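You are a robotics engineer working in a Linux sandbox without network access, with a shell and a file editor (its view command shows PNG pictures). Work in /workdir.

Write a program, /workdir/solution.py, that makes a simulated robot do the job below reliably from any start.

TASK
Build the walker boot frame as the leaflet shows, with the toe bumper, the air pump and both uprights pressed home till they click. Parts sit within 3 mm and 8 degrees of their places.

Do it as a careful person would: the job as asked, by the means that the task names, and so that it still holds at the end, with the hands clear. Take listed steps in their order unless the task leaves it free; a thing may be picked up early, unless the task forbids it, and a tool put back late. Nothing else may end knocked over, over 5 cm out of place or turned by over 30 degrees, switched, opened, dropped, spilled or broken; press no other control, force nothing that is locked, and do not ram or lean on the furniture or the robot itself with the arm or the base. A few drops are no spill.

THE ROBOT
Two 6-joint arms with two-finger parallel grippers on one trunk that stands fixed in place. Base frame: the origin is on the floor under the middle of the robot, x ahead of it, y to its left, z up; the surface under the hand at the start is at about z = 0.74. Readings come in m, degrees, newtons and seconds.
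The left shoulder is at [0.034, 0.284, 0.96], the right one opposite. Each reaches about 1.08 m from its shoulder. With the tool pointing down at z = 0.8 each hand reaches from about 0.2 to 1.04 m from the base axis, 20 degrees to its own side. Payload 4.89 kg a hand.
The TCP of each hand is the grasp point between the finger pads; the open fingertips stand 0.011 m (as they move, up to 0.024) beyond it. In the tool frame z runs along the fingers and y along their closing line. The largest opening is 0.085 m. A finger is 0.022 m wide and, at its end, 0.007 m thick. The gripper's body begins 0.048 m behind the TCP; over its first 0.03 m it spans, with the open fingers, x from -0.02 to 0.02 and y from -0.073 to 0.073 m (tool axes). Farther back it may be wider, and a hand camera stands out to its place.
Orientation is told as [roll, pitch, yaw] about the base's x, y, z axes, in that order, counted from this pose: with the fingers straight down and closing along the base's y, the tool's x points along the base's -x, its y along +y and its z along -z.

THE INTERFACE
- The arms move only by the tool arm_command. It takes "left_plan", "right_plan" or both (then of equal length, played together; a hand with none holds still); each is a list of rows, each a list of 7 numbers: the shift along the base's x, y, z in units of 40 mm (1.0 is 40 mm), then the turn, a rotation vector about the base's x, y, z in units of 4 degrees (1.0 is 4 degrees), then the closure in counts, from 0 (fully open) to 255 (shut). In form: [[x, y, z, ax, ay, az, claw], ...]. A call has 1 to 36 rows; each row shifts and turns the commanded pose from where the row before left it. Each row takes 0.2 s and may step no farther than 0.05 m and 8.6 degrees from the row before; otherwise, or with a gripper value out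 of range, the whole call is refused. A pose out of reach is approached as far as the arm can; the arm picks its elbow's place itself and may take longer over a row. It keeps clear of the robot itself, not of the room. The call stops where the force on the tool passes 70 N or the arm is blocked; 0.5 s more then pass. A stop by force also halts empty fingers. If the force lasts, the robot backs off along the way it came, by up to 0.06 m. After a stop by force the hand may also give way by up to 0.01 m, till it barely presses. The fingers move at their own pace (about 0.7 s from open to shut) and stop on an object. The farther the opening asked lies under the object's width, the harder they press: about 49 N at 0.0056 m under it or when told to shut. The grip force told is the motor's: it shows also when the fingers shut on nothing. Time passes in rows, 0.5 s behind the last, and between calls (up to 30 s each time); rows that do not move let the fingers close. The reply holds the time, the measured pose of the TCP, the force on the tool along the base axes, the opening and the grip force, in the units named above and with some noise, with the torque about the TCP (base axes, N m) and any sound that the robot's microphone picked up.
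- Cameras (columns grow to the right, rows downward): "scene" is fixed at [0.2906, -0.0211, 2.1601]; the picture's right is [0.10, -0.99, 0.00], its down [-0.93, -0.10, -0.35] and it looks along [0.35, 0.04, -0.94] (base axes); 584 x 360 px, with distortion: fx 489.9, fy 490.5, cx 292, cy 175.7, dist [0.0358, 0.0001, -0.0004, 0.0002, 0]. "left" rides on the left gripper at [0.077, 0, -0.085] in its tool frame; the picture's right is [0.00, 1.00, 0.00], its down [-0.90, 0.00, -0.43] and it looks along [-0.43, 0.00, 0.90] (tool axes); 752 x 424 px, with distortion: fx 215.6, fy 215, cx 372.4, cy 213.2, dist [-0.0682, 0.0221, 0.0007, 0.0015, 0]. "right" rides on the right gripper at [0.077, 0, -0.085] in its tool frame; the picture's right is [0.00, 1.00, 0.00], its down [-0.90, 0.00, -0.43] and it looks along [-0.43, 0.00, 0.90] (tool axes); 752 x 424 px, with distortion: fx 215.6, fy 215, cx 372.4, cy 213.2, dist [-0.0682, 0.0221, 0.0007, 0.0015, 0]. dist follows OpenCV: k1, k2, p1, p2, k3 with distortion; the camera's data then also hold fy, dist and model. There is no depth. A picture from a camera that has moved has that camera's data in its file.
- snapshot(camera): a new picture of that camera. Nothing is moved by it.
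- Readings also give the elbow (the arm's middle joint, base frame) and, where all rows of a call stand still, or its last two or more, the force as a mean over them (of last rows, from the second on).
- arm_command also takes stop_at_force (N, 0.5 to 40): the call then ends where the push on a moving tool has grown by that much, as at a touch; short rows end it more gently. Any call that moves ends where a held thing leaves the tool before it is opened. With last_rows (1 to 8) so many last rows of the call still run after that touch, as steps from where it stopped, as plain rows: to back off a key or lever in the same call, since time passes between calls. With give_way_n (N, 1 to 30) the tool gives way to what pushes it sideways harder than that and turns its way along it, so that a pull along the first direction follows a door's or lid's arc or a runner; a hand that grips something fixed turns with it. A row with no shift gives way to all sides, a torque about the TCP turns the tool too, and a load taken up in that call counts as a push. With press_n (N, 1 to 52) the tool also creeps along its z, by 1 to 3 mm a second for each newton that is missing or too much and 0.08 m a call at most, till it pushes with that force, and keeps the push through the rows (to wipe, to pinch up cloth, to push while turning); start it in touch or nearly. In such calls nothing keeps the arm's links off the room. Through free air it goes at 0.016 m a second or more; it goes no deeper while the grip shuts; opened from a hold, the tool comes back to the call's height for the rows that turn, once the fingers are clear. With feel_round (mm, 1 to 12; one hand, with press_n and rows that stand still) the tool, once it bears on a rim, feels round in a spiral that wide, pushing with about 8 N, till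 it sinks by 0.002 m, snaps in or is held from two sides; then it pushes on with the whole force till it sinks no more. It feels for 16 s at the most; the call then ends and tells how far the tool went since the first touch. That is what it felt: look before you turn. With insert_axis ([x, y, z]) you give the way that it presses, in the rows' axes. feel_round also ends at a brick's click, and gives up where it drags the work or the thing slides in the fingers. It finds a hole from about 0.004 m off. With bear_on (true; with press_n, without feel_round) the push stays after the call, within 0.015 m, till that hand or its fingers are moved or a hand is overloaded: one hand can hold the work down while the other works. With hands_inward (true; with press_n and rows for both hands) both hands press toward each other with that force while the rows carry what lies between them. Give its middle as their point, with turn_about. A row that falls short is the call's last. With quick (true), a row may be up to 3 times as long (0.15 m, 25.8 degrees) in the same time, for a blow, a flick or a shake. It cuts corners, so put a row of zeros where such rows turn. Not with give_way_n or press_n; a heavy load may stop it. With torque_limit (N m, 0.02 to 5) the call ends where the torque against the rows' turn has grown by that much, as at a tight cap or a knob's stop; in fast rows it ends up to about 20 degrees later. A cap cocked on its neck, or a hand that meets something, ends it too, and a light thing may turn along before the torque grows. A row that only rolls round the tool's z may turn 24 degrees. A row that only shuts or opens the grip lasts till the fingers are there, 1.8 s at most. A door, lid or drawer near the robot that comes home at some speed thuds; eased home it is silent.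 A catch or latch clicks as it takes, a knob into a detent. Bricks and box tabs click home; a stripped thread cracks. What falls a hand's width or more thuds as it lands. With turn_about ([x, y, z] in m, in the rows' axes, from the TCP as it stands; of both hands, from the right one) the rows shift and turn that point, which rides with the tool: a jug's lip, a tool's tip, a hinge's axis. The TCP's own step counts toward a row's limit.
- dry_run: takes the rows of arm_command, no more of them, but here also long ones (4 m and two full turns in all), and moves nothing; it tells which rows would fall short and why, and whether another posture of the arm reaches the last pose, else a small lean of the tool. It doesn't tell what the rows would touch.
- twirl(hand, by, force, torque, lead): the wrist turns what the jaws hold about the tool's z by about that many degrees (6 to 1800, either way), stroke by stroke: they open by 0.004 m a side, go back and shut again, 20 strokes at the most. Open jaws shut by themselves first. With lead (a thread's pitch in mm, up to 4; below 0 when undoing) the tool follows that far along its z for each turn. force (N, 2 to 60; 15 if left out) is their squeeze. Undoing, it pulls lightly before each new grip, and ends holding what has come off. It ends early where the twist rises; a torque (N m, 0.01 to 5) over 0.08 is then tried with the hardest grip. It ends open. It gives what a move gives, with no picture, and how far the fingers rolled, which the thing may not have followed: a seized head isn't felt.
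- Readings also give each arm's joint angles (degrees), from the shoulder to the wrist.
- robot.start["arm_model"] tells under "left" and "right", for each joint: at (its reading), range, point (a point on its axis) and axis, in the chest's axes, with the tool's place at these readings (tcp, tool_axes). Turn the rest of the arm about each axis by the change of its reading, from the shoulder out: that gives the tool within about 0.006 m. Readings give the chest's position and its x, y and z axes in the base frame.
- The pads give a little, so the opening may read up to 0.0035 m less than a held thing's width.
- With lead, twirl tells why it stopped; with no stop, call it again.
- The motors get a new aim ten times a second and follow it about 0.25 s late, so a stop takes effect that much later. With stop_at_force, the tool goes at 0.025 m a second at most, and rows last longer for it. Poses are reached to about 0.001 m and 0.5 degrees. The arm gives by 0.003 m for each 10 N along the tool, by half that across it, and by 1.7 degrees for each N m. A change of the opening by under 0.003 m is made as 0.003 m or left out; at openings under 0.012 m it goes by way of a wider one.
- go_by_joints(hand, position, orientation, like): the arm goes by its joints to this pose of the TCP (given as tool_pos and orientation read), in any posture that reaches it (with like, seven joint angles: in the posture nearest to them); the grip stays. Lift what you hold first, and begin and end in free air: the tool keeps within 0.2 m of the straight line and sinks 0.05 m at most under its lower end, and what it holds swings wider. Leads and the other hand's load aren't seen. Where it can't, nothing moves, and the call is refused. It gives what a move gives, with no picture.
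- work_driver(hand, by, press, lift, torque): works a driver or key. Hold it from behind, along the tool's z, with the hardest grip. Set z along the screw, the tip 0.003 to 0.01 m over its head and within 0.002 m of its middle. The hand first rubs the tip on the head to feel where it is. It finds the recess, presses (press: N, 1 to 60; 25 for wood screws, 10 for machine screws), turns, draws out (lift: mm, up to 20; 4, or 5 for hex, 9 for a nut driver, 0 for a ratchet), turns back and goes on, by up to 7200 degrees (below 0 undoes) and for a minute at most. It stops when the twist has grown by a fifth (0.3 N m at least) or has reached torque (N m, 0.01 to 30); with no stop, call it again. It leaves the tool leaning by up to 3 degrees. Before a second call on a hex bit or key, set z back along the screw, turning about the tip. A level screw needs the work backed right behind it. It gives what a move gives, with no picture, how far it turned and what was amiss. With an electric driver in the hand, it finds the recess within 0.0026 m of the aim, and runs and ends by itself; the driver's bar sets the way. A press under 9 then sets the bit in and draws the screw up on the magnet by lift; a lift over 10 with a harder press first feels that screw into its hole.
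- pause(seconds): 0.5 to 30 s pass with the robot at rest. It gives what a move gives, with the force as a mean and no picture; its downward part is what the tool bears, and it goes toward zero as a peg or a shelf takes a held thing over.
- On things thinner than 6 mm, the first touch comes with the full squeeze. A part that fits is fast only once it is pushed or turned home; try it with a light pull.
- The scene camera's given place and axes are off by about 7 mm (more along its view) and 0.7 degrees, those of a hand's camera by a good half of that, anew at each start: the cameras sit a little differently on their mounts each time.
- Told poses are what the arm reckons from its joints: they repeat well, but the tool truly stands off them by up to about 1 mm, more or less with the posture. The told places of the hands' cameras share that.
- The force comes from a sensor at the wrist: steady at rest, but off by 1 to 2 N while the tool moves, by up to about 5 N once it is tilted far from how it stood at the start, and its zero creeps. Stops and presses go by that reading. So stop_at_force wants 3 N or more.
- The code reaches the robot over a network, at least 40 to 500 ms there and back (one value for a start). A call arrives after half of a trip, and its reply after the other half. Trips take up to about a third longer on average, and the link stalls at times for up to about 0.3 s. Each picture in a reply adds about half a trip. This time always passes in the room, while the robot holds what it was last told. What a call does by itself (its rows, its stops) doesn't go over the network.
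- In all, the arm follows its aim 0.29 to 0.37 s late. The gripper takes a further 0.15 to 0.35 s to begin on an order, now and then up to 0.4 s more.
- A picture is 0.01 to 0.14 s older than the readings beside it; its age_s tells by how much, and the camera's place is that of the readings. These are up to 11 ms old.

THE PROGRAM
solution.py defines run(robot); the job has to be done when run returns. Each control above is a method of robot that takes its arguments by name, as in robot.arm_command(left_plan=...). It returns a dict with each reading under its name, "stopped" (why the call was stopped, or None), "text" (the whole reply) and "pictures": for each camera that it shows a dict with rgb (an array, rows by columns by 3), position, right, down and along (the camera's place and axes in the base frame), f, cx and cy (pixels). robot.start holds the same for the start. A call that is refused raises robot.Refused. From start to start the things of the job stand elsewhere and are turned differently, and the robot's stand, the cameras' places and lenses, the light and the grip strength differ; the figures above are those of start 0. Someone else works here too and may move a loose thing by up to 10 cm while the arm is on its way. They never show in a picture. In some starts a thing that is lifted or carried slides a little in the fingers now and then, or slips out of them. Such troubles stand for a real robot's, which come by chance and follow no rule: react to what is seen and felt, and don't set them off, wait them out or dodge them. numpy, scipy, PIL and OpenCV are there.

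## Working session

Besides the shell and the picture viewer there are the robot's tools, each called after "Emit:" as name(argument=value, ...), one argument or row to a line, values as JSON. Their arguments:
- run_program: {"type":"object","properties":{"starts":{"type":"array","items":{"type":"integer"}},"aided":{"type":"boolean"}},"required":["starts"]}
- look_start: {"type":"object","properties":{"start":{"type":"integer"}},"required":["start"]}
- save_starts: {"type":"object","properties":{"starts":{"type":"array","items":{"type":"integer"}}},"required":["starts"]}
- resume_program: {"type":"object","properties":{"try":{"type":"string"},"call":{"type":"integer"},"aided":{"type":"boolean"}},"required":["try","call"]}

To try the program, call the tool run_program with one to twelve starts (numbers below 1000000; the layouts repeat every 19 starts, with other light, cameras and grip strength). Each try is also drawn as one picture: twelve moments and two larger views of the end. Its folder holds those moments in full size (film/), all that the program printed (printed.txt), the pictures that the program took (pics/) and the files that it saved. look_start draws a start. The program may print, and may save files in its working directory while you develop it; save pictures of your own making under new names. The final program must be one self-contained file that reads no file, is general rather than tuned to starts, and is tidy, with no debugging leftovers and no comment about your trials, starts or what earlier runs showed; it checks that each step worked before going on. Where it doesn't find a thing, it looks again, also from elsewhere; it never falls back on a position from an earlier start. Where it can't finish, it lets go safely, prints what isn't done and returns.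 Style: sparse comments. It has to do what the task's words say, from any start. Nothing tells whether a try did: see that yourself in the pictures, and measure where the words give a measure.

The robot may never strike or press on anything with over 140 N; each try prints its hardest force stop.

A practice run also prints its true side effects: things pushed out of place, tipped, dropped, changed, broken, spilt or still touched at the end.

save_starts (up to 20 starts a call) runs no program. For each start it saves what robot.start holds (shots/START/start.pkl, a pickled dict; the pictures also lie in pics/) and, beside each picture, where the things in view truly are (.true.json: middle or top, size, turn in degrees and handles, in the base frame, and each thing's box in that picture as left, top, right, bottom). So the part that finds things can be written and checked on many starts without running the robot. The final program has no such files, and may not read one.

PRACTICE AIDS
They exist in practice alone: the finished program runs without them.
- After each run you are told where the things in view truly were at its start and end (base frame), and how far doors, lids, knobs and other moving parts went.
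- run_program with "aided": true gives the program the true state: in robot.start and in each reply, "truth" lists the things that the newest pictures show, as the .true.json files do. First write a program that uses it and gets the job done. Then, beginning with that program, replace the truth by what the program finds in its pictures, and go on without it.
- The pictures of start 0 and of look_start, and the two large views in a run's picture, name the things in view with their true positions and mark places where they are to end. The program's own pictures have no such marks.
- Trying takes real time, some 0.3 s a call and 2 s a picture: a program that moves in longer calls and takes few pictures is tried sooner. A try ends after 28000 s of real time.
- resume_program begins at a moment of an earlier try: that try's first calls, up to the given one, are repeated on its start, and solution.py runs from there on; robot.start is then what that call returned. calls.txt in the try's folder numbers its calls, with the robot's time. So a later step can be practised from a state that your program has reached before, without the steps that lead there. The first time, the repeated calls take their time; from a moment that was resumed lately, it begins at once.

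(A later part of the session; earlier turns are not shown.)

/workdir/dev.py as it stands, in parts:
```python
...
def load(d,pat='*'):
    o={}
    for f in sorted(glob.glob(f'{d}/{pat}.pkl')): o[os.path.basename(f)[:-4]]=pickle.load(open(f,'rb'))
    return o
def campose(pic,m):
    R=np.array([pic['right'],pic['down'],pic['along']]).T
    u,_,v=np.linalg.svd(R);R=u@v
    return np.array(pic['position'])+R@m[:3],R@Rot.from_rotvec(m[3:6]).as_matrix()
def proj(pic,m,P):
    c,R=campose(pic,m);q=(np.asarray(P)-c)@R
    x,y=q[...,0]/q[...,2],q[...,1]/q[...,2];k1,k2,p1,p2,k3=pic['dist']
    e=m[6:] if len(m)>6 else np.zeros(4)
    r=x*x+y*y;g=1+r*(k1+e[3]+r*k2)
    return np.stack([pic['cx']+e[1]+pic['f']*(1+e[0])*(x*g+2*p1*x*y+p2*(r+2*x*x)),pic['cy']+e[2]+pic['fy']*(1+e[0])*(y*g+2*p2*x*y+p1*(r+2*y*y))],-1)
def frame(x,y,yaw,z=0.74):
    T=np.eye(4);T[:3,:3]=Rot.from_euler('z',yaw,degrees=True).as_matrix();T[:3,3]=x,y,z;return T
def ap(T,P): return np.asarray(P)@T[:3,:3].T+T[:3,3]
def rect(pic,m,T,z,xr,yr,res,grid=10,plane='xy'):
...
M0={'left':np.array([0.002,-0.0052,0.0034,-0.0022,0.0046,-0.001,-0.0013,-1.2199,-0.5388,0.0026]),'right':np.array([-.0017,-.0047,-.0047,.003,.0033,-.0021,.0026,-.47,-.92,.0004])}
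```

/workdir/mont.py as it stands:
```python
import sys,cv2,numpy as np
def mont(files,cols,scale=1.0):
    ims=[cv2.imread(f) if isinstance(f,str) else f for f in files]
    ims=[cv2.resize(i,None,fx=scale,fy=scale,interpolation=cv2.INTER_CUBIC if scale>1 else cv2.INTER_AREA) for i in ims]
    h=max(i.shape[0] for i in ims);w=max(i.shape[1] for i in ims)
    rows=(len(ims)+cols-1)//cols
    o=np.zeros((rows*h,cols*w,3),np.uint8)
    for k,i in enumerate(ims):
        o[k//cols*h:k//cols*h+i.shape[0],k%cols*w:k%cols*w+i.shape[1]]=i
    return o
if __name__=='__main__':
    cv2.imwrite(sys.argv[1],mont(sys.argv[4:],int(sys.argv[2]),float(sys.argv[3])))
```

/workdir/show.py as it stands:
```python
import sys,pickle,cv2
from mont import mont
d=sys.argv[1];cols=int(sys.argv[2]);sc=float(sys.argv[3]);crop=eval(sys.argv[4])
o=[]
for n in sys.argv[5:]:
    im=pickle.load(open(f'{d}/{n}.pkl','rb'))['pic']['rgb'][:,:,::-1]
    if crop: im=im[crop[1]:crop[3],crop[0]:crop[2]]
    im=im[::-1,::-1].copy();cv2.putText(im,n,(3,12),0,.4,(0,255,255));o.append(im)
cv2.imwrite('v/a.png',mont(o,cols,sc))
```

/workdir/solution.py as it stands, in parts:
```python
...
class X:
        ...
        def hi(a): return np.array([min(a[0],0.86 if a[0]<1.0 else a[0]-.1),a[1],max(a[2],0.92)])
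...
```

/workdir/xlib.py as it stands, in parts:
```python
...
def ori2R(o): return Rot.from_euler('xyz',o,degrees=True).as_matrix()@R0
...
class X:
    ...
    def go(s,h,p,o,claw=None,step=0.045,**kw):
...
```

View /workdir/v/a.png

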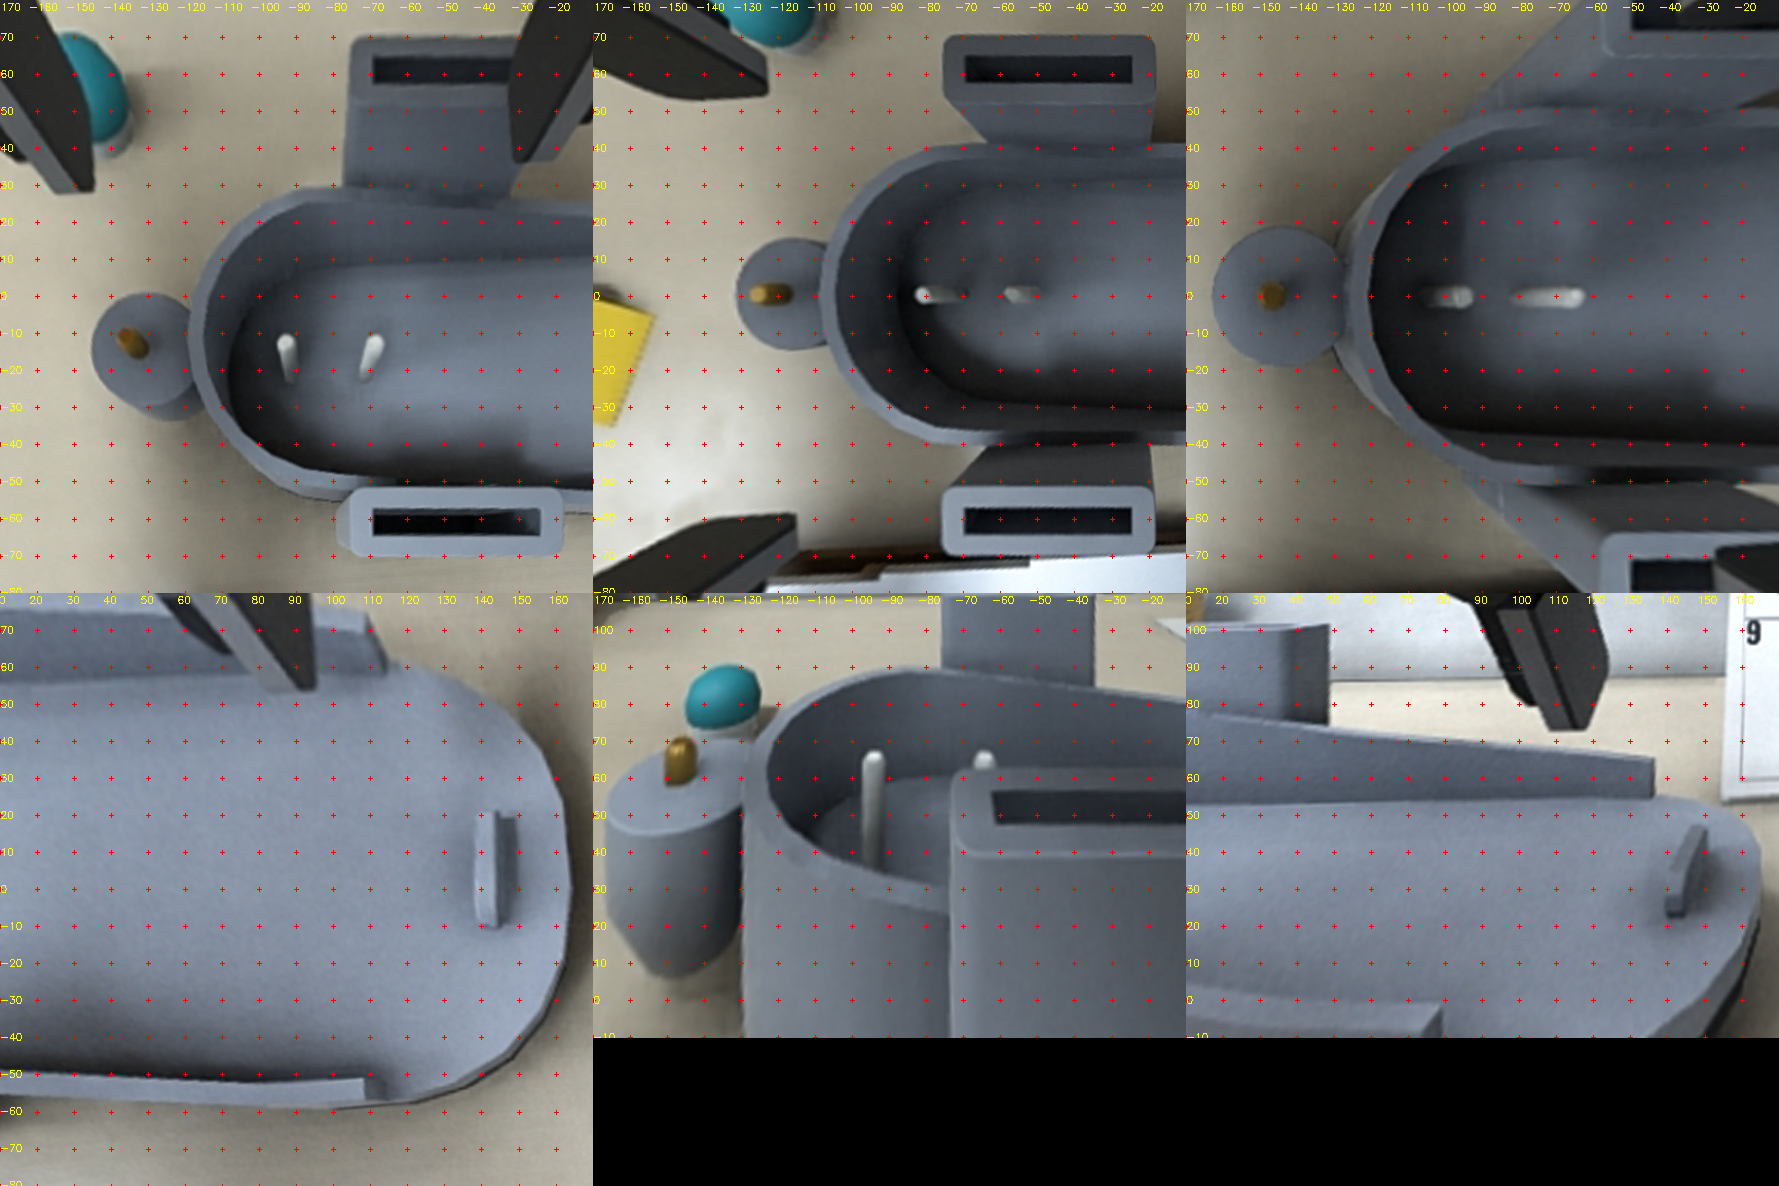

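```bash
cd /workdir
cat > body.py <<'E'
def save(x,h,name):
    r=x.r.pause(seconds=0.5); x.last=r
    s=x.r.snapshot(camera=h)
    pickle.dump(dict(pic=s['pictures'][h],h=h,r={k:v for k,v in r.items() if k!='pictures'},truth=s.get('truth')),open(name+'.pkl','wb'))
def rep(r,h,tag):
    print(tag,r['t'],r[h+'_tool_pos'],r[h+'_orientation'],r[h+'_force'],r.get(h+'_mean force'),r[h+'_torque'],r[h+'_grip_width'],r[h+'_grasp_force'],r['stopped'])
    extra=[k for k in r if not k.startswith(('left_','right_','chest','right joints','left joints')) and k not in('t','text','stopped','truth','pictures')]
    for k in extra: print('   ',k,r[k])
def cmd(x,h,d,n=1,rv=(0,0,0),claw=None,**kw):
    if claw is not None: x.claw[h]=claw
    x.last=x.r.arm_command(**{h+'_plan':[[*(np.array(d)/n/.04).tolist(),*(np.array(rv)/n/4).tolist(),x.claw[h]]]*n},**kw); return x.last
def run(robot):
    x=X(robot)
    # gripper photos by the other hand
    x.go('left',[0.66,0.06,0.95],[0,0,0]); 
    x.go('right',[0.64,-0.12,0.97],[30,0,0]);x.go('right',[0.64,-0.12,0.97],[0,-64,90])
    save(x,'right','g0')
    x.go('left',[0.66,0.06,0.95],[0,0,90]); save(x,'right','g1')
    for c in (60,120,180,255):
        rep(cmd(x,'left',[0,0,0],claw=c),'left',f'claw{c}'); save(x,'left',f'own{c}'); save(x,'right',f'g{c}')
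    for c in (200,150,100,50,20,0): rep(cmd(x,'left',[0,0,0],claw=c),'left',f'claw{c}')
    save(x,'left','own0')
    x.go('right',[0.64,-0.3,1.0],[0,0,0])
    # small steps
    x.go('left',[0.8,0.3,0.85],[0,0,0],claw=255)
    for d in ([0,0,0],[.0003,0,0],[.0003,0,0],[.0003,0,0],[-.0005,0,0],[0,.0005,0],[0,0,0],[.02,0,0],[-.02,0,0],[0,0,0]):
        rep(cmd(x,'left',d),'left',f'step{d}')
    # touch the table with a tilted tool
    x.go('left',[0.85,0.31,0.78],[0,-25,0]); rep(robot.pause(seconds=1),'left','tare')
    rep(cmd(x,'left',[0,0,-.03],3,stop_at_force=4),'left','touch')
    rep(robot.pause(seconds=1),'left','pause')
    for k in range(4): rep(cmd(x,'left',[0,0,-.002],2),'left','push')
    rep(robot.pause(seconds=1),'left','pause')
    rep(cmd(x,'right',[0,0,.01]),'left','other moves')
    rep(cmd(x,'left',[0,0,0],3),'left','zero rows')
    rep(cmd(x,'left',[0,0,0.012],3),'left','up')
    rep(cmd(x,'left',[0,0,0],15,press_n=30,insert_axis=[0,0,-1]),'left','press'); print(x.last['text'][-400:])
    rep(robot.pause(seconds=1),'left','pause')
    rep(cmd(x,'left',[0,0,0],15,press_n=20,insert_axis=[0,0,-1],bear_on=True),'left','bear')
    rep(robot.pause(seconds=1),'left','pause')
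    rep(cmd(x,'right',[0,0,.01]),'left','other moves')
    rep(cmd(x,'left',[0,0,0.1],4),'left','up')
    # slide the shell by its near socket
    a=np.radians(-94);ex=np.array([np.cos(a),np.sin(a),0]);ey=np.array([-np.sin(a),np.cos(a),0])
    g=np.array([.902,.089,.74])+ex*-.047+ey*-.061
    x.go('left',g+[0,0,.16],[0,0,-94],claw=120); x.go('left',g+[0,0,.095],[0,0,-94])
    rep(cmd(x,'left',[0,0,0],claw=255),'left','grip'); rep(robot.pause(seconds=1),'left','pause')
    rep(cmd(x,'left',[0,0,0.006],2),'left','lift'); rep(robot.pause(seconds=1),'left','pause')
    rep(cmd(x,'left',[0.0,0.045,0],10,rv=[0,0,20]),'left','move'); rep(cmd(x,'left',[0.03,0.0,0],6,rv=[0,0,14]),'left','move')
    rep(cmd(x,'left',[0,0,-0.006],2),'left','down'); cmd(x,'left',[0,0,0],claw=120); cmd(x,'left',[0,0,.1],3); save(x,'left','end')
E
cat xlib.py body.py > solution.py
```

```text
(no output)
```

Emit:
run_program(
  starts=[0],
  aided=true,
)

```text
start 0: the program ran to its end; ended at 125 s after 79 calls; force stops 0; side effects: none; picture: runs/004_start0/film.png
truly, at the start (base frame, m): boot shell middle [0.902, 0.089, 0.787], turned -94.0 degrees; foam insole middle [0.726, -0.091, 0.762], turned -91.0 degrees; green heel wedge middle [0.802, 0.469, 0.744], turned -98.0 degrees; yellow heel wedge middle [0.906, 0.406, 0.744], turned -115.0 degrees; red heel wedge middle [0.688, 0.439, 0.744], turned -67.0 degrees; wide strap guide middle [0.683, -0.346, 0.754], turned -108.0 degrees; narrow strap guide middle [0.793, -0.314, 0.754], turned -74.0 degrees; upright tip middle [0.961, -0.21, 0.752], turned -101.0 degrees; wide strap guide middle [0.74, -0.333, 0.754], turned -92.0 degrees; narrow strap guide middle [0.852, -0.345, 0.754], turned -102.0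 degrees; upright tip middle [0.932, -0.364, 0.752], turned -125.0 degrees; toe bumper middle [0.884, -0.169, 0.758], turned -96.0 degrees; air pump middle [1.047, 0.268, 0.757], turned -98.0 degrees; boot upright middle [0.695, 0.19, 0.761], turned -1.0 degrees; boot upright middle [0.771, 0.188, 0.761], turned -1.0 degrees; boot parts board middle [0.73, 0.042, 0.749], turned -91.0 degrees
truly, at the end (base frame, m): boot shell middle [0.951, 0.175, 0.788], turned -60.0 degrees; foam insole middle [0.726, -0.091, 0.762], turned -91.0 degrees; green heel wedge middle [0.802, 0.469, 0.744], turned -98.0 degrees; yellow heel wedge middle [0.906, 0.406, 0.744], turned -115.0 degrees; red heel wedge middle [0.688, 0.439, 0.744], turned -67.0 degrees; wide strap guide middle [0.683, -0.346, 0.754], turned -108.0 degrees; narrow strap guide middle [0.793, -0.314, 0.754], turned -74.0 degrees; upright tip middle [0.961, -0.21, 0.752], turned -101.0 degrees; wide strap guide middle [0.74, -0.333, 0.754], turned -92.0 degrees; narrow strap guide middle [0.852, -0.345, 0.754], turned -102.0 degrees; upright tip middle [0.932, -0.364, 0.752], turned -125.0 degrees; toe bumper middle [0.884, -0.169, 0.758], turned -96.0 degrees; air pump middle [1.047, 0.268, 0.757], turned -98.0 degrees; boot upright middle [0.695, 0.19, 0.761], turned -1.0 degrees; boot upright middle [0.771, 0.188, 0.761], turned -1.0 degrees; boot parts board middle [0.73, 0.042, 0.749], turned -91.0 degrees
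0.1] 0.0 39.1 None
pause 81.1 [0.8495, 0.3103, 0.7659] [0.3, -25.7, -0.4] [-4.3, -0.9, 16.2] [-4.3, -0.77, 16.34] [0.14, -0.01, 0.1] 0.0 39.1 None
other moves 82.2 [0.8495, 0.3103, 0.7659] [0.3, -25.7, -0.4] [-4.3, -0.7, 16.6] None [0.12, 0.03, 0.09] 0.0 39.5 None
zero rows 83.8 [0.8495, 0.3103, 0.7659] [0.3, -25.7, -0.4] [-4.4, -0.6, 16.4] [-4.3, -0.77, 16.34] [0.11, 0.0, 0.08] 0.0 39.4 None
up 85.4 [0.8495, 0.3105, 0.77] [0.3, -25.3, -0.4] [-1.4, -0.8, 0.6] None [0.1, -0.17, 0.06] 0.0 39.4 None
press 89.4 [0.8495, 0.3106, 0.7659] [0.4, -26.0, -0.4] [-7.8, -0.2, 30.6] [-6.85, -0.34, 25.48] [0.11, 0.02, 0.09] 0.0 39.4 None
ht_mean force: [-1.12, 0.5, -0.12]
right_torque: [-0.07, -0.13, -0.02]
right_grip_width: 0.0851
right_grasp_force: 0.0
right_joint angles: [-1.4, 14.1, 0.0, 93.8, 108.0, 89.8, -1.4]
right_elbow: [0.1639, -0.416, 1.3719]
left joints allow a turn about the tool's z of: [170.0, -170.0]
chest position: [-0.0008, -0.0001, 0.96]
chest axes: [[1.0, 0.0, 0.001], [0.0, 1.0, 0.0003], [-0.001, -0.0003, 1.0]]
pause 91.2 [0.8495, 0.3106, 0.7659] [0.4, -26.0, -0.4] [-7.7, -0.3, 30.7] [-7.73, -0.27, 30.56] [0.12, 0.03, 0.09] 0.0 39.8 None
bear 95.2 [0.8496, 0.3106, 0.766] [0.3, -25.7, -0.4] [-5.1, -0.6, 19.5] [-5.54, -0.55, 20.8] [0.11, 0.01, 0.11] 0.0 39.2 None
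pause 96.9 [0.8496, 0.3106, 0.766] [0.3, -25.7, -0.4] [-5.3, -0.8, 19.5] [-5.34, -0.6, 19.5] [0.14, -0.01, 0.11] 0.0 39.5 None
other moves 99.0 [0.8496, 0.3106, 0.766] [0.3, -25.7, -0.4] [-5.5, -0.6, 19.6] None [0.11, -0.03, 0.11] 0.0 39.1 None
up 100.9 [0.8498, 0.3103, 0.8556] [0.3, -25.2, -0.4] [-1.1, -1.0, 0.2] None [0.12, -0.14, 0.06] 0.0 39.0 None
grip 107.6 [0.8444, 0.1408, 0.8351] [0.1, -0.1, -94.0] [-2.5, -0.6, 0.4] [-1.31, -0.51, 0.13] [-0.09, -0.16, -0.14] 0.0189 49.3 None
pause 109.4 [0.8444, 0.1408, 0.835] [0.0, -0.1, -94.0] [-1.8, 0.6, 0.2] [-0.94, -0.32, 0.51] [-0.02, -0.27, 0.01] 0.0189 48.7 None
lift 110.8 [0.8441, 0.1409, 0.8382] [-0.3, 0.2, -94.0] [-0.6, -0.6, -5.1] None [0.31, 0.15, -0.01] 0.0189 48.7 None
pause 112.7 [0.8441, 0.1411, 0.8388] [-0.3, 0.2, -94.0] [-0.7, -0.7, -5.1] [-0.63, -0.71, -4.96] [0.32, 0.13, -0.01] 0.0189 48.3 None
move 115.7 [0.8441, 0.1856, 0.8401] [0.1, -0.2, -73.8] [-0.6, -0.6, -4.1] None [0.21, 0.21, 0.01] 0.0189 48.7 None
move 117.9 [0.8741, 0.1851, 0.8405] [0.1, -0.3, -60.0] [-1.1, -0.7, -4.5] None [0.14, 0.16, 0.0] 0.0189 48.3 None
down 119.3 [0.8743, 0.1851, 0.8352] [0.1, -0.3, -60.0] [-1.0, -0.5, -2.7] None [0.07, 0.19, 0.01] 0.0189 48.5 None
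```

```bash
cd /workdir; head -38 runs/004_start0/printed.txt | cut -c1-200; python3 show.py runs/004_start0 3 .8 None g0 g1 g120 g255 own120 own255
```

```text
claw60 16.7 [0.6611, 0.0603, 0.9503] [0.1, 0.0, 90.1] [-0.7, 0.0, 0.3] [-0.72, -0.08, 0.26] [0.0, -0.11, 0.01] 0.0651 0.1 None
claw120 21.7 [0.6611, 0.0603, 0.9503] [0.1, 0.0, 90.1] [-0.6, 0.0, 0.2] [-0.65, -0.1, 0.23] [0.01, -0.1, 0.01] 0.0451 0.1 None
claw180 26.8 [0.6611, 0.0603, 0.9503] [0.1, 0.0, 90.1] [-0.6, -0.1, 0.3] [-0.63, -0.1, 0.28] [0.02, -0.1, 0.02] 0.0252 0.1 None
claw255 31.8 [0.6611, 0.0603, 0.9503] [0.1, 0.0, 90.1] [-0.6, 0.0, 0.4] [-0.68, -0.1, 0.34] [0.0, -0.1, 0.01] 0.0 35.6 None
claw200 37.0 [0.6611, 0.0603, 0.9503] [0.1, 0.0, 90.1] [-0.6, 0.1, 0.5] [-0.65, -0.06, 0.41] [0.0, -0.1, 0.0] 0.0178 0.1 None
claw150 38.6 [0.6611, 0.0603, 0.9503] [0.1, 0.0, 90.1] [-0.8, 0.1, 0.4] [-0.65, -0.04, 0.42] [0.0, -0.13, 0.02] 0.0347 0.1 None
claw100 40.2 [0.6611, 0.0603, 0.9503] [0.1, 0.0, 90.1] [-0.9, 0.0, 0.5] [-0.68, -0.01, 0.41] [0.01, -0.14, 0.01] 0.0522 0.0 None
claw50 41.8 [0.6611, 0.0603, 0.9503] [0.1, 0.0, 90.1] [-0.6, 0.0, 0.3] [-0.71, 0.0, 0.38] [0.0, -0.1, 0.01] 0.0689 0.1 None
claw20 43.6 [0.6611, 0.0603, 0.9503] [0.1, 0.0, 90.1] [-0.7, 0.1, 0.4] [-0.71, -0.02, 0.39] [-0.01, -0.12, 0.02] 0.0788 0.1 None
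claw0 45.2 [0.6611, 0.0603, 0.9503] [0.1, 0.0, 90.1] [-0.6, -0.1, 0.2] [-0.7, -0.04, 0.35] [0.02, -0.1, 0.01] 0.0847 0.1 None
step[0, 0, 0] 55.3 [0.7998, 0.3005, 0.8493] [-0.2, 0.2, 0.1] [-0.5, -0.7, -0.3] [-0.46, -0.75, -0.08] [0.12, -0.11, -0.02] 0.0 39.7 None
step[0.0003, 0, 0] 56.6 [0.7998, 0.3005, 0.8492] [-0.2, 0.2, 0.1] [-0.3, -0.8, 0.1] None [0.14, -0.08, -0.01] 0.0 39.5 None
step[0.0003, 0, 0] 57.9 [0.8009, 0.3005, 0.8494] [-0.2, 0.2, 0.1] [-0.9, -0.6, -0.2] None [0.09, -0.15, -0.01] 0.0 39.1 None
step[0.0003, 0, 0] 59.0 [0.8009, 0.3005, 0.8495] [-0.2, 0.2, 0.1] [-1.0, -0.5, -0.4] None [0.09, -0.17, -0.01] 0.0 39.6 None
step[-0.0005, 0, 0] 60.3 [0.8009, 0.3005, 0.8495] [-0.2, 0.2, 0.1] [-0.9, -0.6, -0.2] None [0.09, -0.16, 0.0] 0.0 39.3 None
step[0, 0.0005, 0] 61.5 [0.8009, 0.3005, 0.8495] [-0.2, 0.2, 0.1] [-0.8, -0.5, -0.3] None [0.08, -0.15, 0.0] 0.0 39.3 None
step[0, 0, 0] 62.7 [0.8009, 0.3005, 0.8495] [-0.2, 0.2, 0.1] [-0.9, -0.6, -0.2] [-0.88, -0.51, -0.21] [0.09, -0.17, -0.01] 0.0 39.9 None
step[0.02, 0, 0] 63.9 [0.8201, 0.3007, 0.8495] [-0.2, 0.3, 0.1] [-0.1, -0.3, 0.3] None [0.04, -0.03, 0.02] 0.0 39.2 None
step[-0.02, 0, 0] 65.1 [0.8004, 0.3011, 0.85] [-0.2, 0.1, 0.1] [-0.6, -0.7, -0.1] None [0.14, -0.1, -0.01] 0.0 39.6 None
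step[0, 0, 0] 66.3 [0.8002, 0.3009, 0.8493] [-0.2, 0.2, 0.1] [-0.3, -0.5, 0.0] [-0.26, -0.62, 0.0] [0.1, -0.07, 0.0] 0.0 39.3 None
tare 70.0 [0.8494, 0.3105, 0.7805] [0.3, -25.3, -0.4] [-0.9, -1.0, 1.2] [-1.05, -0.91, 1.21] [0.13, -0.03, 0.08] 0.0 39.4 None
touch 71.9 [0.8496, 0.3103, 0.7659] [0.3, -25.3, -0.4] [-0.9, -1.2, 2.7] None [0.15, -0.05, 0.11] 0.0 39.7 stopped in row 3 (left hand): the force on the tool changed by as much as was asked; the comm
    stopped in row 3 (left hand) the force on the tool changed by as much as was asked; the commanded pose now lies on the row's line, as far along as the tool got
pause 73.7 [0.8496, 0.3103, 0.766] [0.3, -25.3, -0.4] [-1.1, -0.9, 1.5] [-1.01, -1.01, 1.77] [0.13, -0.08, 0.09] 0.0 39.8 None
push 75.1 [0.8496, 0.3103, 0.7659] [0.3, -25.4, -0.4] [-2.0, -0.8, 5.4] None [0.1, -0.09, 0.08] 0.0 39.5 None
push 76.5 [0.8496, 0.3103, 0.7659] [0.3, -25.5, -0.4] [-2.7, -1.0, 9.0] None [0.12, -0.06, 0.1] 0.0 39.5 None
push 77.8 [0.8495, 0.3103, 0.7659] [0.3, -25.6, -0.4] [-3.3, -0.9, 12.6] None [0.12, -0.01, 0.1] 0.0 38.8 None
push 79.2 [0.8495, 0.3103, 0.7659] [0.3, -25.7, -0.4] [-4.3, -0.8, 16.2] None [0.13, -0.02, 0.1] 0.0 39.1 None
pause 81.1 [0.8495, 0.3103, 0.7659] [0.3, -25.7, -0.4] [-4.3, -0.9, 16.2] [-4.3, -0.77, 16.34] [0.14, -0.01, 0.1] 0.0 39.1 None
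other moves 82.2 [0.8495, 0.3103, 0.7659] [0.3, -25.7, -0.4] [-4.3, -0.7, 16.6] None [0.12, 0.03, 0.09] 0.0 39.5 None
zero rows 83.8 [0.8495, 0.3103, 0.7659] [0.3, -25.7, -0.4] [-4.4, -0.6, 16.4] [-4.3, -0.77, 16.34] [0.11, 0.0, 0.08] 0.0 39.4 None
up 85.4 [0.8495, 0.3105, 0.77] [0.3, -25.3, -0.4] [-1.4, -0.8, 0.6] None [0.1, -0.17, 0.06] 0.0 39.4 None
press 89.4 [0.8495, 0.3106, 0.7659] [0.4, -26.0, -0.4] [-7.8, -0.2, 30.6] [-6.85, -0.34, 25.48] [0.11, 0.02, 0.09] 0.0 39.4 None
ht_mean force: [-1.12, 0.5, -0.12]
right_torque: [-0.07, -0.13, -0.02]
right_grip_width: 0.0851
right_grasp_force: 0.0
right_joint angles: [-1.4, 14.1, 0.0, 93.8, 108.0, 89.8, -1.4]
```

View /workdir/v/a.png

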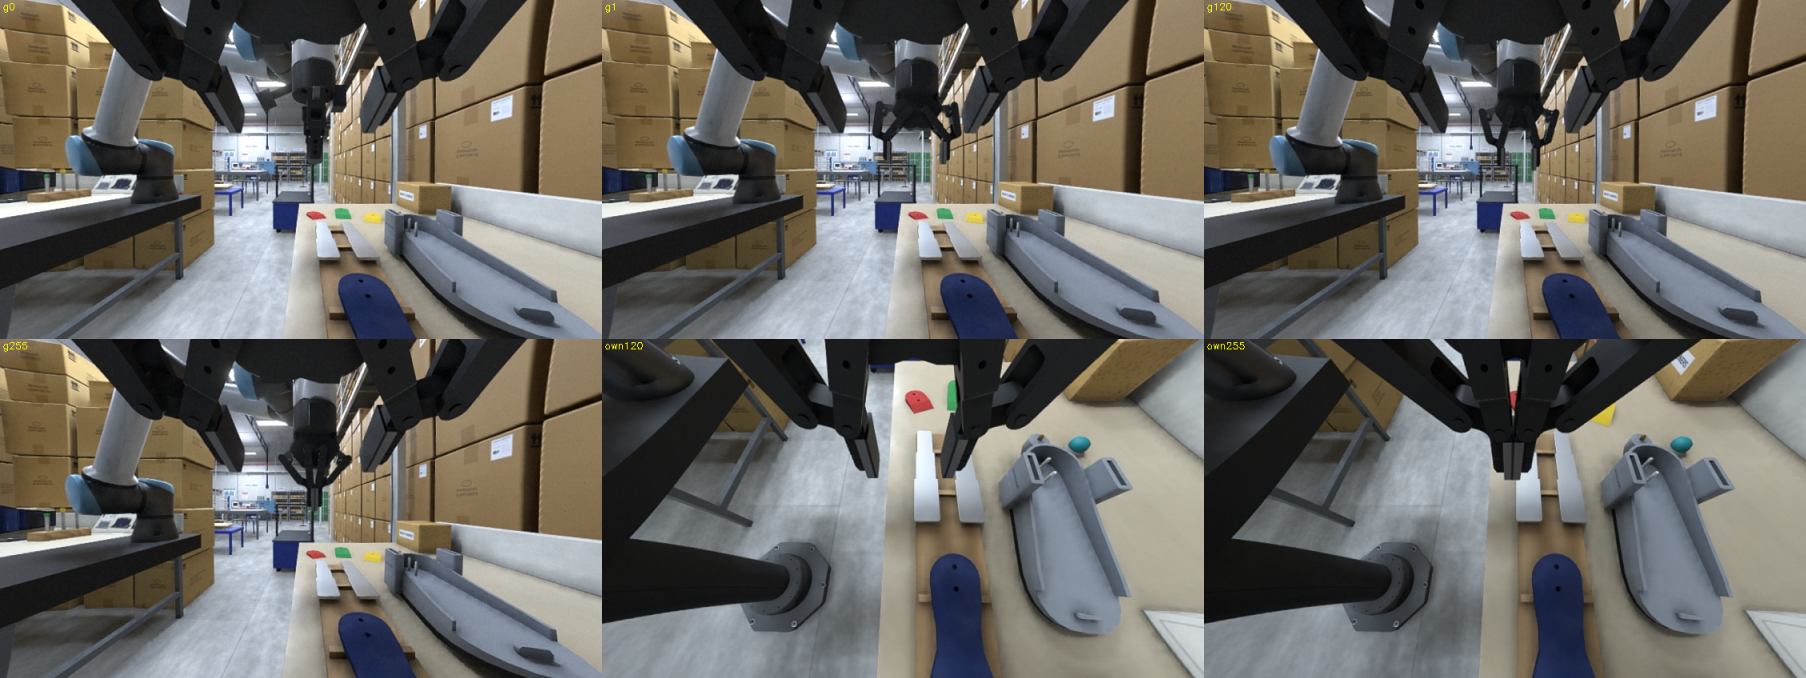

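```bash
cd /workdir
cat > r2.py <<'E'
from dev import *
V=load('runs/004_start0');o=[]
for n,pl in (('g0','xz'),('g120','yz'),('g60','yz')):
    v=V[n];T=np.eye(4);T[:3,:3]=ori2R(v['r']['left_orientation'])@np.diag([1,-1,-1]);T[:3,3]=v['r']['left_tool_pos']
    p=dict(v['pic']);p['rgb']=(255*(p['rgb']/255)**.5).astype(np.uint8)
    o.append(rect(p,M0['right'],T,0,(-70,110) if pl=='xz' else (-90,90),(-40,170),.3,plane=pl))
cv2.imwrite('v/a.png',mont(o,3))
E
python3 r2.py
```

```text
(no output)
```

View /workdir/v/a.png

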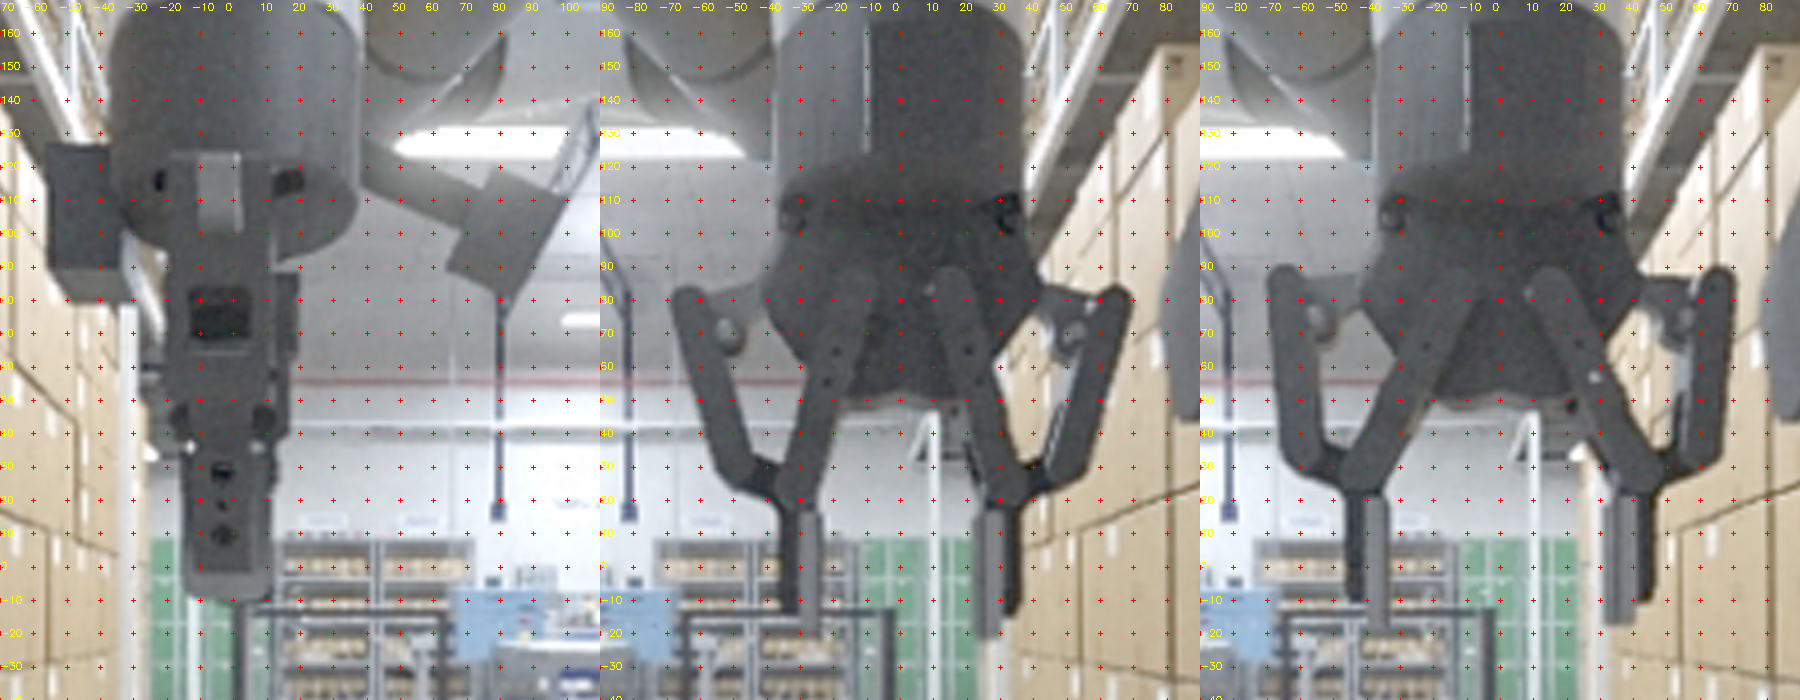

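```bash
cd /workdir
cat > efit.py <<'E'
from dev import *
def line(a,b,n,n1=(0,0,1),n2=None,r=0,trim=.1):
    a=np.array(a,float);b=np.array(b,float);t=np.linspace(trim,1-trim,n)[:,None] if n>1 else np.array([[.5]])
    d=(b-a)/np.linalg.norm(b-a)
    return np.c_[a+t*(b-a),np.tile(np.r_[d,n1,n1 if n2 is None else n2,r],(n,1))]
def arc(cx,cy,z,r,n,a0=0,a1=360,bottom=False):
    t=np.radians(a0+(np.arange(n)+.5)/n*(a1-a0));c,s=np.cos(t),np.sin(t);o=0*t
    N=np.c_[c,s,o] if bottom else np.c_[o,o,o+1]
    return np.c_[cx+r*c,cy+r*s,z+o,-s,c,o,N,N,o]
def box(cx,cy,z,a,b,na,nb,cut=0,bottom=False):
    L=[]
    for s in(1,-1):
        L+=[line((cx-a+cut,cy+s*b,z),(cx+a-cut,cy+s*b,z),na,(0,s,0) if bottom else (0,0,1),trim=.05),line((cx+s*a,cy-b+cut,z),(cx+s*a,cy+b-cut,z),nb,(s,0,0) if bottom else (0,0,1),trim=.25)]
    return np.vstack(L)
def world(E,T,c):
    P=ap(T,E[:,:3]/1000);D=E[:,3:6]@T[:3,:3].T;v=c-P;v/=np.linalg.norm(v,axis=1)[:,None]
    w=np.cross(D,v);w/=np.linalg.norm(w,axis=1)[:,None]+1e-9
    vis=np.maximum((E[:,6:9]@T[:3,:3].T*v).sum(1),(E[:,9:12]@T[:3,:3].T*v).sum(1))>.2
    return P+w*E[:,12:13]/1000,D,vis|(E[:,12]!=0)
def hit(c,P,T,lo,hi):
    Ti=np.linalg.inv(T);a=ap(Ti,c)*1000;d=ap(Ti,P)*1000-a
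    with np.errstate(all='ignore'): t0=(np.array(lo)-a)/d;t1=(np.array(hi)-a)/d
    n=np.minimum(t0,t1).max(1);f=np.maximum(t0,t1).min(1)
    return (n<f)&(f>0)&(n<1-1.5/np.linalg.norm(d,axis=1))
def match(im,uv,n,reach):
    s=np.arange(-reach-1.5,reach+1.6,.5);t=n[:,::-1]*[1,-1];pr=0
    for k in(-1,0,1):
        q=(uv[:,None]+t[:,None]*k+n[:,None]*s[None,:,None]).astype(np.float32);pr=pr+cv2.remap(im,q[...,0],q[...,1],cv2.INTER_CUBIC)/3
    g=np.linalg.norm(pr[:,2:]-pr[:,:-2],axis=2);s=s[2:-2];a,b,c=g[:,:-2],g[:,1:-1],g[:,2:]
    sc=np.where((b>a)&(b>=c),np.sqrt(b)*np.exp(-.5*(s/reach*1.3)**2),0);k=sc.argmax(1);i=np.arange(len(k))
    a,b,c=a[i,k],b[i,k],c[i,k]
    return s[k]+.25*(a-c)/np.minimum(a-2*b+c,-1e-6),np.where(sc[i,k]>0,b,0)
def efit(views,model,p0,occ=lambda p:[],freem=True,reaches=(4,2.5,1.5,1.5),out=None,M=None,sd={},maxd=.35,thr=7):
    keys=list(p0);M=dict(M or M0);hands=sorted({v['h'] for v in views.values()})
    x0=np.r_[[p0[k] for k in keys],np.concatenate([M[h] for h in hands])];x=x0.copy();nk=len(keys)
    sig=np.r_[[sd.get(k,5) for k in keys],np.tile(np.array([.002,.002,.002,.004,.004,.004,.003,1,1,.003])*(1 if freem else 1e-3),len(hands))]
    un=lambda x:(dict(zip(keys,x[:nk])),{h:x[nk+10*i:nk+10*i+10] for i,h in enumerate(hands)})
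    for reach in reaches:
        p,m=un(x);obs=[]
        for n,v in views.items():
            pic=v['pic'];h=v['h'];c=campose(pic,m[h])[0];im=pic['rgb'].astype(np.float32)
            for j,(T,E) in enumerate(model(p,h)):
                P,D,vis=world(E,T,c);uv=proj(pic,m[h],P);t=proj(pic,m[h],P+D*1e-4)-uv;l=np.linalg.norm(t,axis=1);nn=t[:,::-1]*[1,-1]/l[:,None]
                dist=np.linalg.norm(P-c,axis=1)
                vis&=((P-c)@pic['along']>.5*dist)&(uv>8).all(1)&(uv<[744,416]).all(1)&(dist<maxd)&(l>.3*215e-4/dist)
                vis&=~((uv[:,1]>250)&(uv[:,1]>250+0*uv[:,0])&(abs(uv[:,0]-372)>65)&(abs(uv[:,0]-372)<125+(uv[:,1]-250)*1.6))&(uv[:,1]<350)
                for o in occ(p): vis&=~hit(c,P,*o)
                i=np.where(vis)[0]
                if not len(i): continue
                s,g=match(im,uv[i],nn[i],reach);ok=g>thr;i=i[ok]
                if len(i): obs.append((n,j,i,uv[i]+nn[i]*s[ok,None],nn[i]))
        def res(x):
            p,m=un(x);Ms={h:model(p,h) for h in hands};r=[]
            for n,j,i,q,nn in obs:
                v=views[n];h=v['h'];T,E=Ms[h][j];P=world(E[i],T,campose(v['pic'],m[h])[0])[0];r.append(((proj(v['pic'],m[h],P)-q)*nn).sum(1))
            return np.r_[np.concatenate(r),(x-x0)/sig*.3]
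        s=least_squares(res,x,loss='cauchy',f_scale=max(.25,reach/6),x_scale=sig,max_nfev=8);x=s.x
    p,m=un(x);print(len(s.fun),'med',np.median(abs(s.fun)).round(3),{k:round(float(v),2) for k,v in p.items()})
    if freem: print({h:m[h].round(4).tolist() for h in m})
    if out:
        ims=[]
        for n in out:
            v=views[n];pic=v['pic'];h=v['h'];U=np.vstack([proj(pic,m[h],world(E,T,campose(pic,m[h])[0])[0]) for T,E in model(p,h)])
            lo=np.maximum(U.min(0)-10,0).astype(int);hi=np.minimum(U.max(0)+10,[752,424]).astype(int);k=min(880/(hi-lo)[0],560/(hi-lo)[1])
            im=cv2.resize(pic['rgb'][lo[1]:hi[1],lo[0]:hi[0],::-1],None,fx=k,fy=k,interpolation=cv2.INTER_CUBIC)
            for u in (U-lo+.5)*k-.5:
                if abs(u).max()<3000: cv2.circle(im,tuple(np.round(u).astype(int).tolist()),1,(0,0,255),-1)
            ims.append(im)
        cv2.imwrite('v/a.png',mont(ims,2))
    return p,m
E
cat > f1.py <<'E'
from efit import *
V=load('runs/003_start0');views={n:v for n,v in V.items() if n.startswith(('heel','shell','toe')) or n in('upr2','ins2')}
WX=[-75,-45,-15,15,45,75,100,113]
p0=dict(X=902,Y=89,A=-94,Z=0,dX=0,dY=0,dZ=0,dA=0,sa=22.6,sb=3.6,sy=61,oa=28.5,ob=9.5,bx=-146.5,br=19,bz=60,p1=-94.3,p2=-64.3,pr=3,nx=-146.5,nr=3.8,tx=143,ta=2.5,tb=14,tz=32,fz=22,ww=5)
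for i,(y,z) in enumerate(zip([50,52,53.5,55,57,59,60.5,60.5],[62,58,54,49,44,39,36,33])): p0[f'wy{i}']=y;p0[f'wz{i}']=z
HA=np.radians(np.arange(0,91,15))
for i,a in enumerate(HA[:-1]): p0[f'hr{i}']=52; p0[f'hz{i}']=64
TA=np.radians(np.arange(0,76,15))
for i,a in enumerate(TA): p0[f'tr{i}']=[54,55,57,58,59,60][i]
def TS(p,h='left'):
    k=h=='right';return frame((p['X']+k*p['dX'])/1e3,(p['Y']+k*p['dY'])/1e3,p['A']+k*p['dA'],.74+(p['Z']+k*p['dZ'])/1e3)
def model(p,h):
    L=[arc(p['bx'],0,p['bz'],p['br'],24,50,310),box(p['tx'],0,p['tz'],p['ta'],p['tb'],1,8)]
    for s in(1,-1):
        L+=[box(-47,s*p['sy'],95,p['sa'],p['sb'],12,3),box(-47,s*p['sy'],95,p['oa'],p['ob'],12,4,4)]
        L+=[line((p[k],0,35),(p[k],0,62),6,r=s*p['pr']) for k in('p1','p2')]+[line((p['nx'],0,61),(p['nx'],0,68),4,r=s*p['nr'])]
        for w in(0,p['ww']):
            pts=[(-75-(p[f'hr{i}']-w)*np.cos(a),s*(p[f'hr{i}']-w)*np.sin(a),p[f'hz{i}']) for i,a in enumerate(HA[:-1])]+[(x,s*(p[f'wy{i}']-w),p[f'wz{i}']) for i,x in enumerate(WX)]
            L+=[line(a,b,4) for a,b in zip(pts,pts[1:])]
        pts=[(110+p[f'tr{i}']*np.cos(a),s*p[f'tr{i}']*np.sin(a),p['fz']) for i,a in enumerate(TA)]
        L+=[line(a,b,4) for a,b in zip(pts,pts[1:])]
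    return [(TS(p,h),np.vstack(L))]
occ=lambda p:[(TS(p),(-76,s*61-10,0),(-18,s*61+10,94.5)) for s in(1,-1)]
efit(views,model,p0,occ,out=['heel0','heel7','shell2','toe0'],reaches=(5,3,2,1.5,1.5))
E
time python3 f1.py
```

```text
5803 med 0.175 {'X': 902.19, 'Y': 89.01, 'A': -94.01, 'Z': -0.27, 'dX': -0.98, 'dY': -0.95, 'dZ': -0.98, 'dA': -0.16, 'sa': 22.59, 'sb': 3.68, 'sy': 60.99, 'oa': 28.93, 'ob': 9.4, 'bx': -143.92, 'br': 19.8, 'bz': 59.72, 'p1': -94.8, 'p2': -64.92, 'pr': 3.0, 'nx': -146.81, 'nr': 3.88, 'tx': 140.49, 'ta': 0.0, 'tb': 12.45, 'tz': 33.08, 'fz': 25.72, 'ww': 5.14, 'wy0': 50.09, 'wz0': 68.64, 'wy1': 51.68, 'wz1': 64.17, 'wy2': 52.93, 'wz2': 60.15, 'wy3': 54.33, 'wz3': 55.92, 'wy4': 55.69, 'wz4': 52.97, 'wy5': 57.22, 'wz5': 49.84, 'wy6': 57.91, 'wz6': 47.48, 'wy7': 57.43, 'wz7': 36.89, 'hr0': 51.95, 'hz0': 70.24, 'hr1': 51.87, 'hz1': 70.26, 'hr2': 51.66, 'hz2': 70.28, 'hr3': 51.36, 'hz3': 70.3, 'hr4': 50.94, 'hz4': 70.32, 'hr5': 50.41, 'hz5': 70.2, 'tr0': 53.53, 'tr1': 54.43, 'tr2': 57.28, 'tr3': 58.61, 'tr4': 59.99, 'tr5': 59.72}
{'left': [0.0025, -0.0054, 0.0036, -0.0043, 0.0056, -0.002, -0.0009, -0.5597, -0.2905, -0.0002], 'right': [-0.0017, -0.0045, -0.0039, 0.0028, 0.0033, -0.0011, -0.0007, -0.7689, -0.5687, -0.0008]}
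real	0m40.356s
user	0m44.620s
sys	0m0.286s
```

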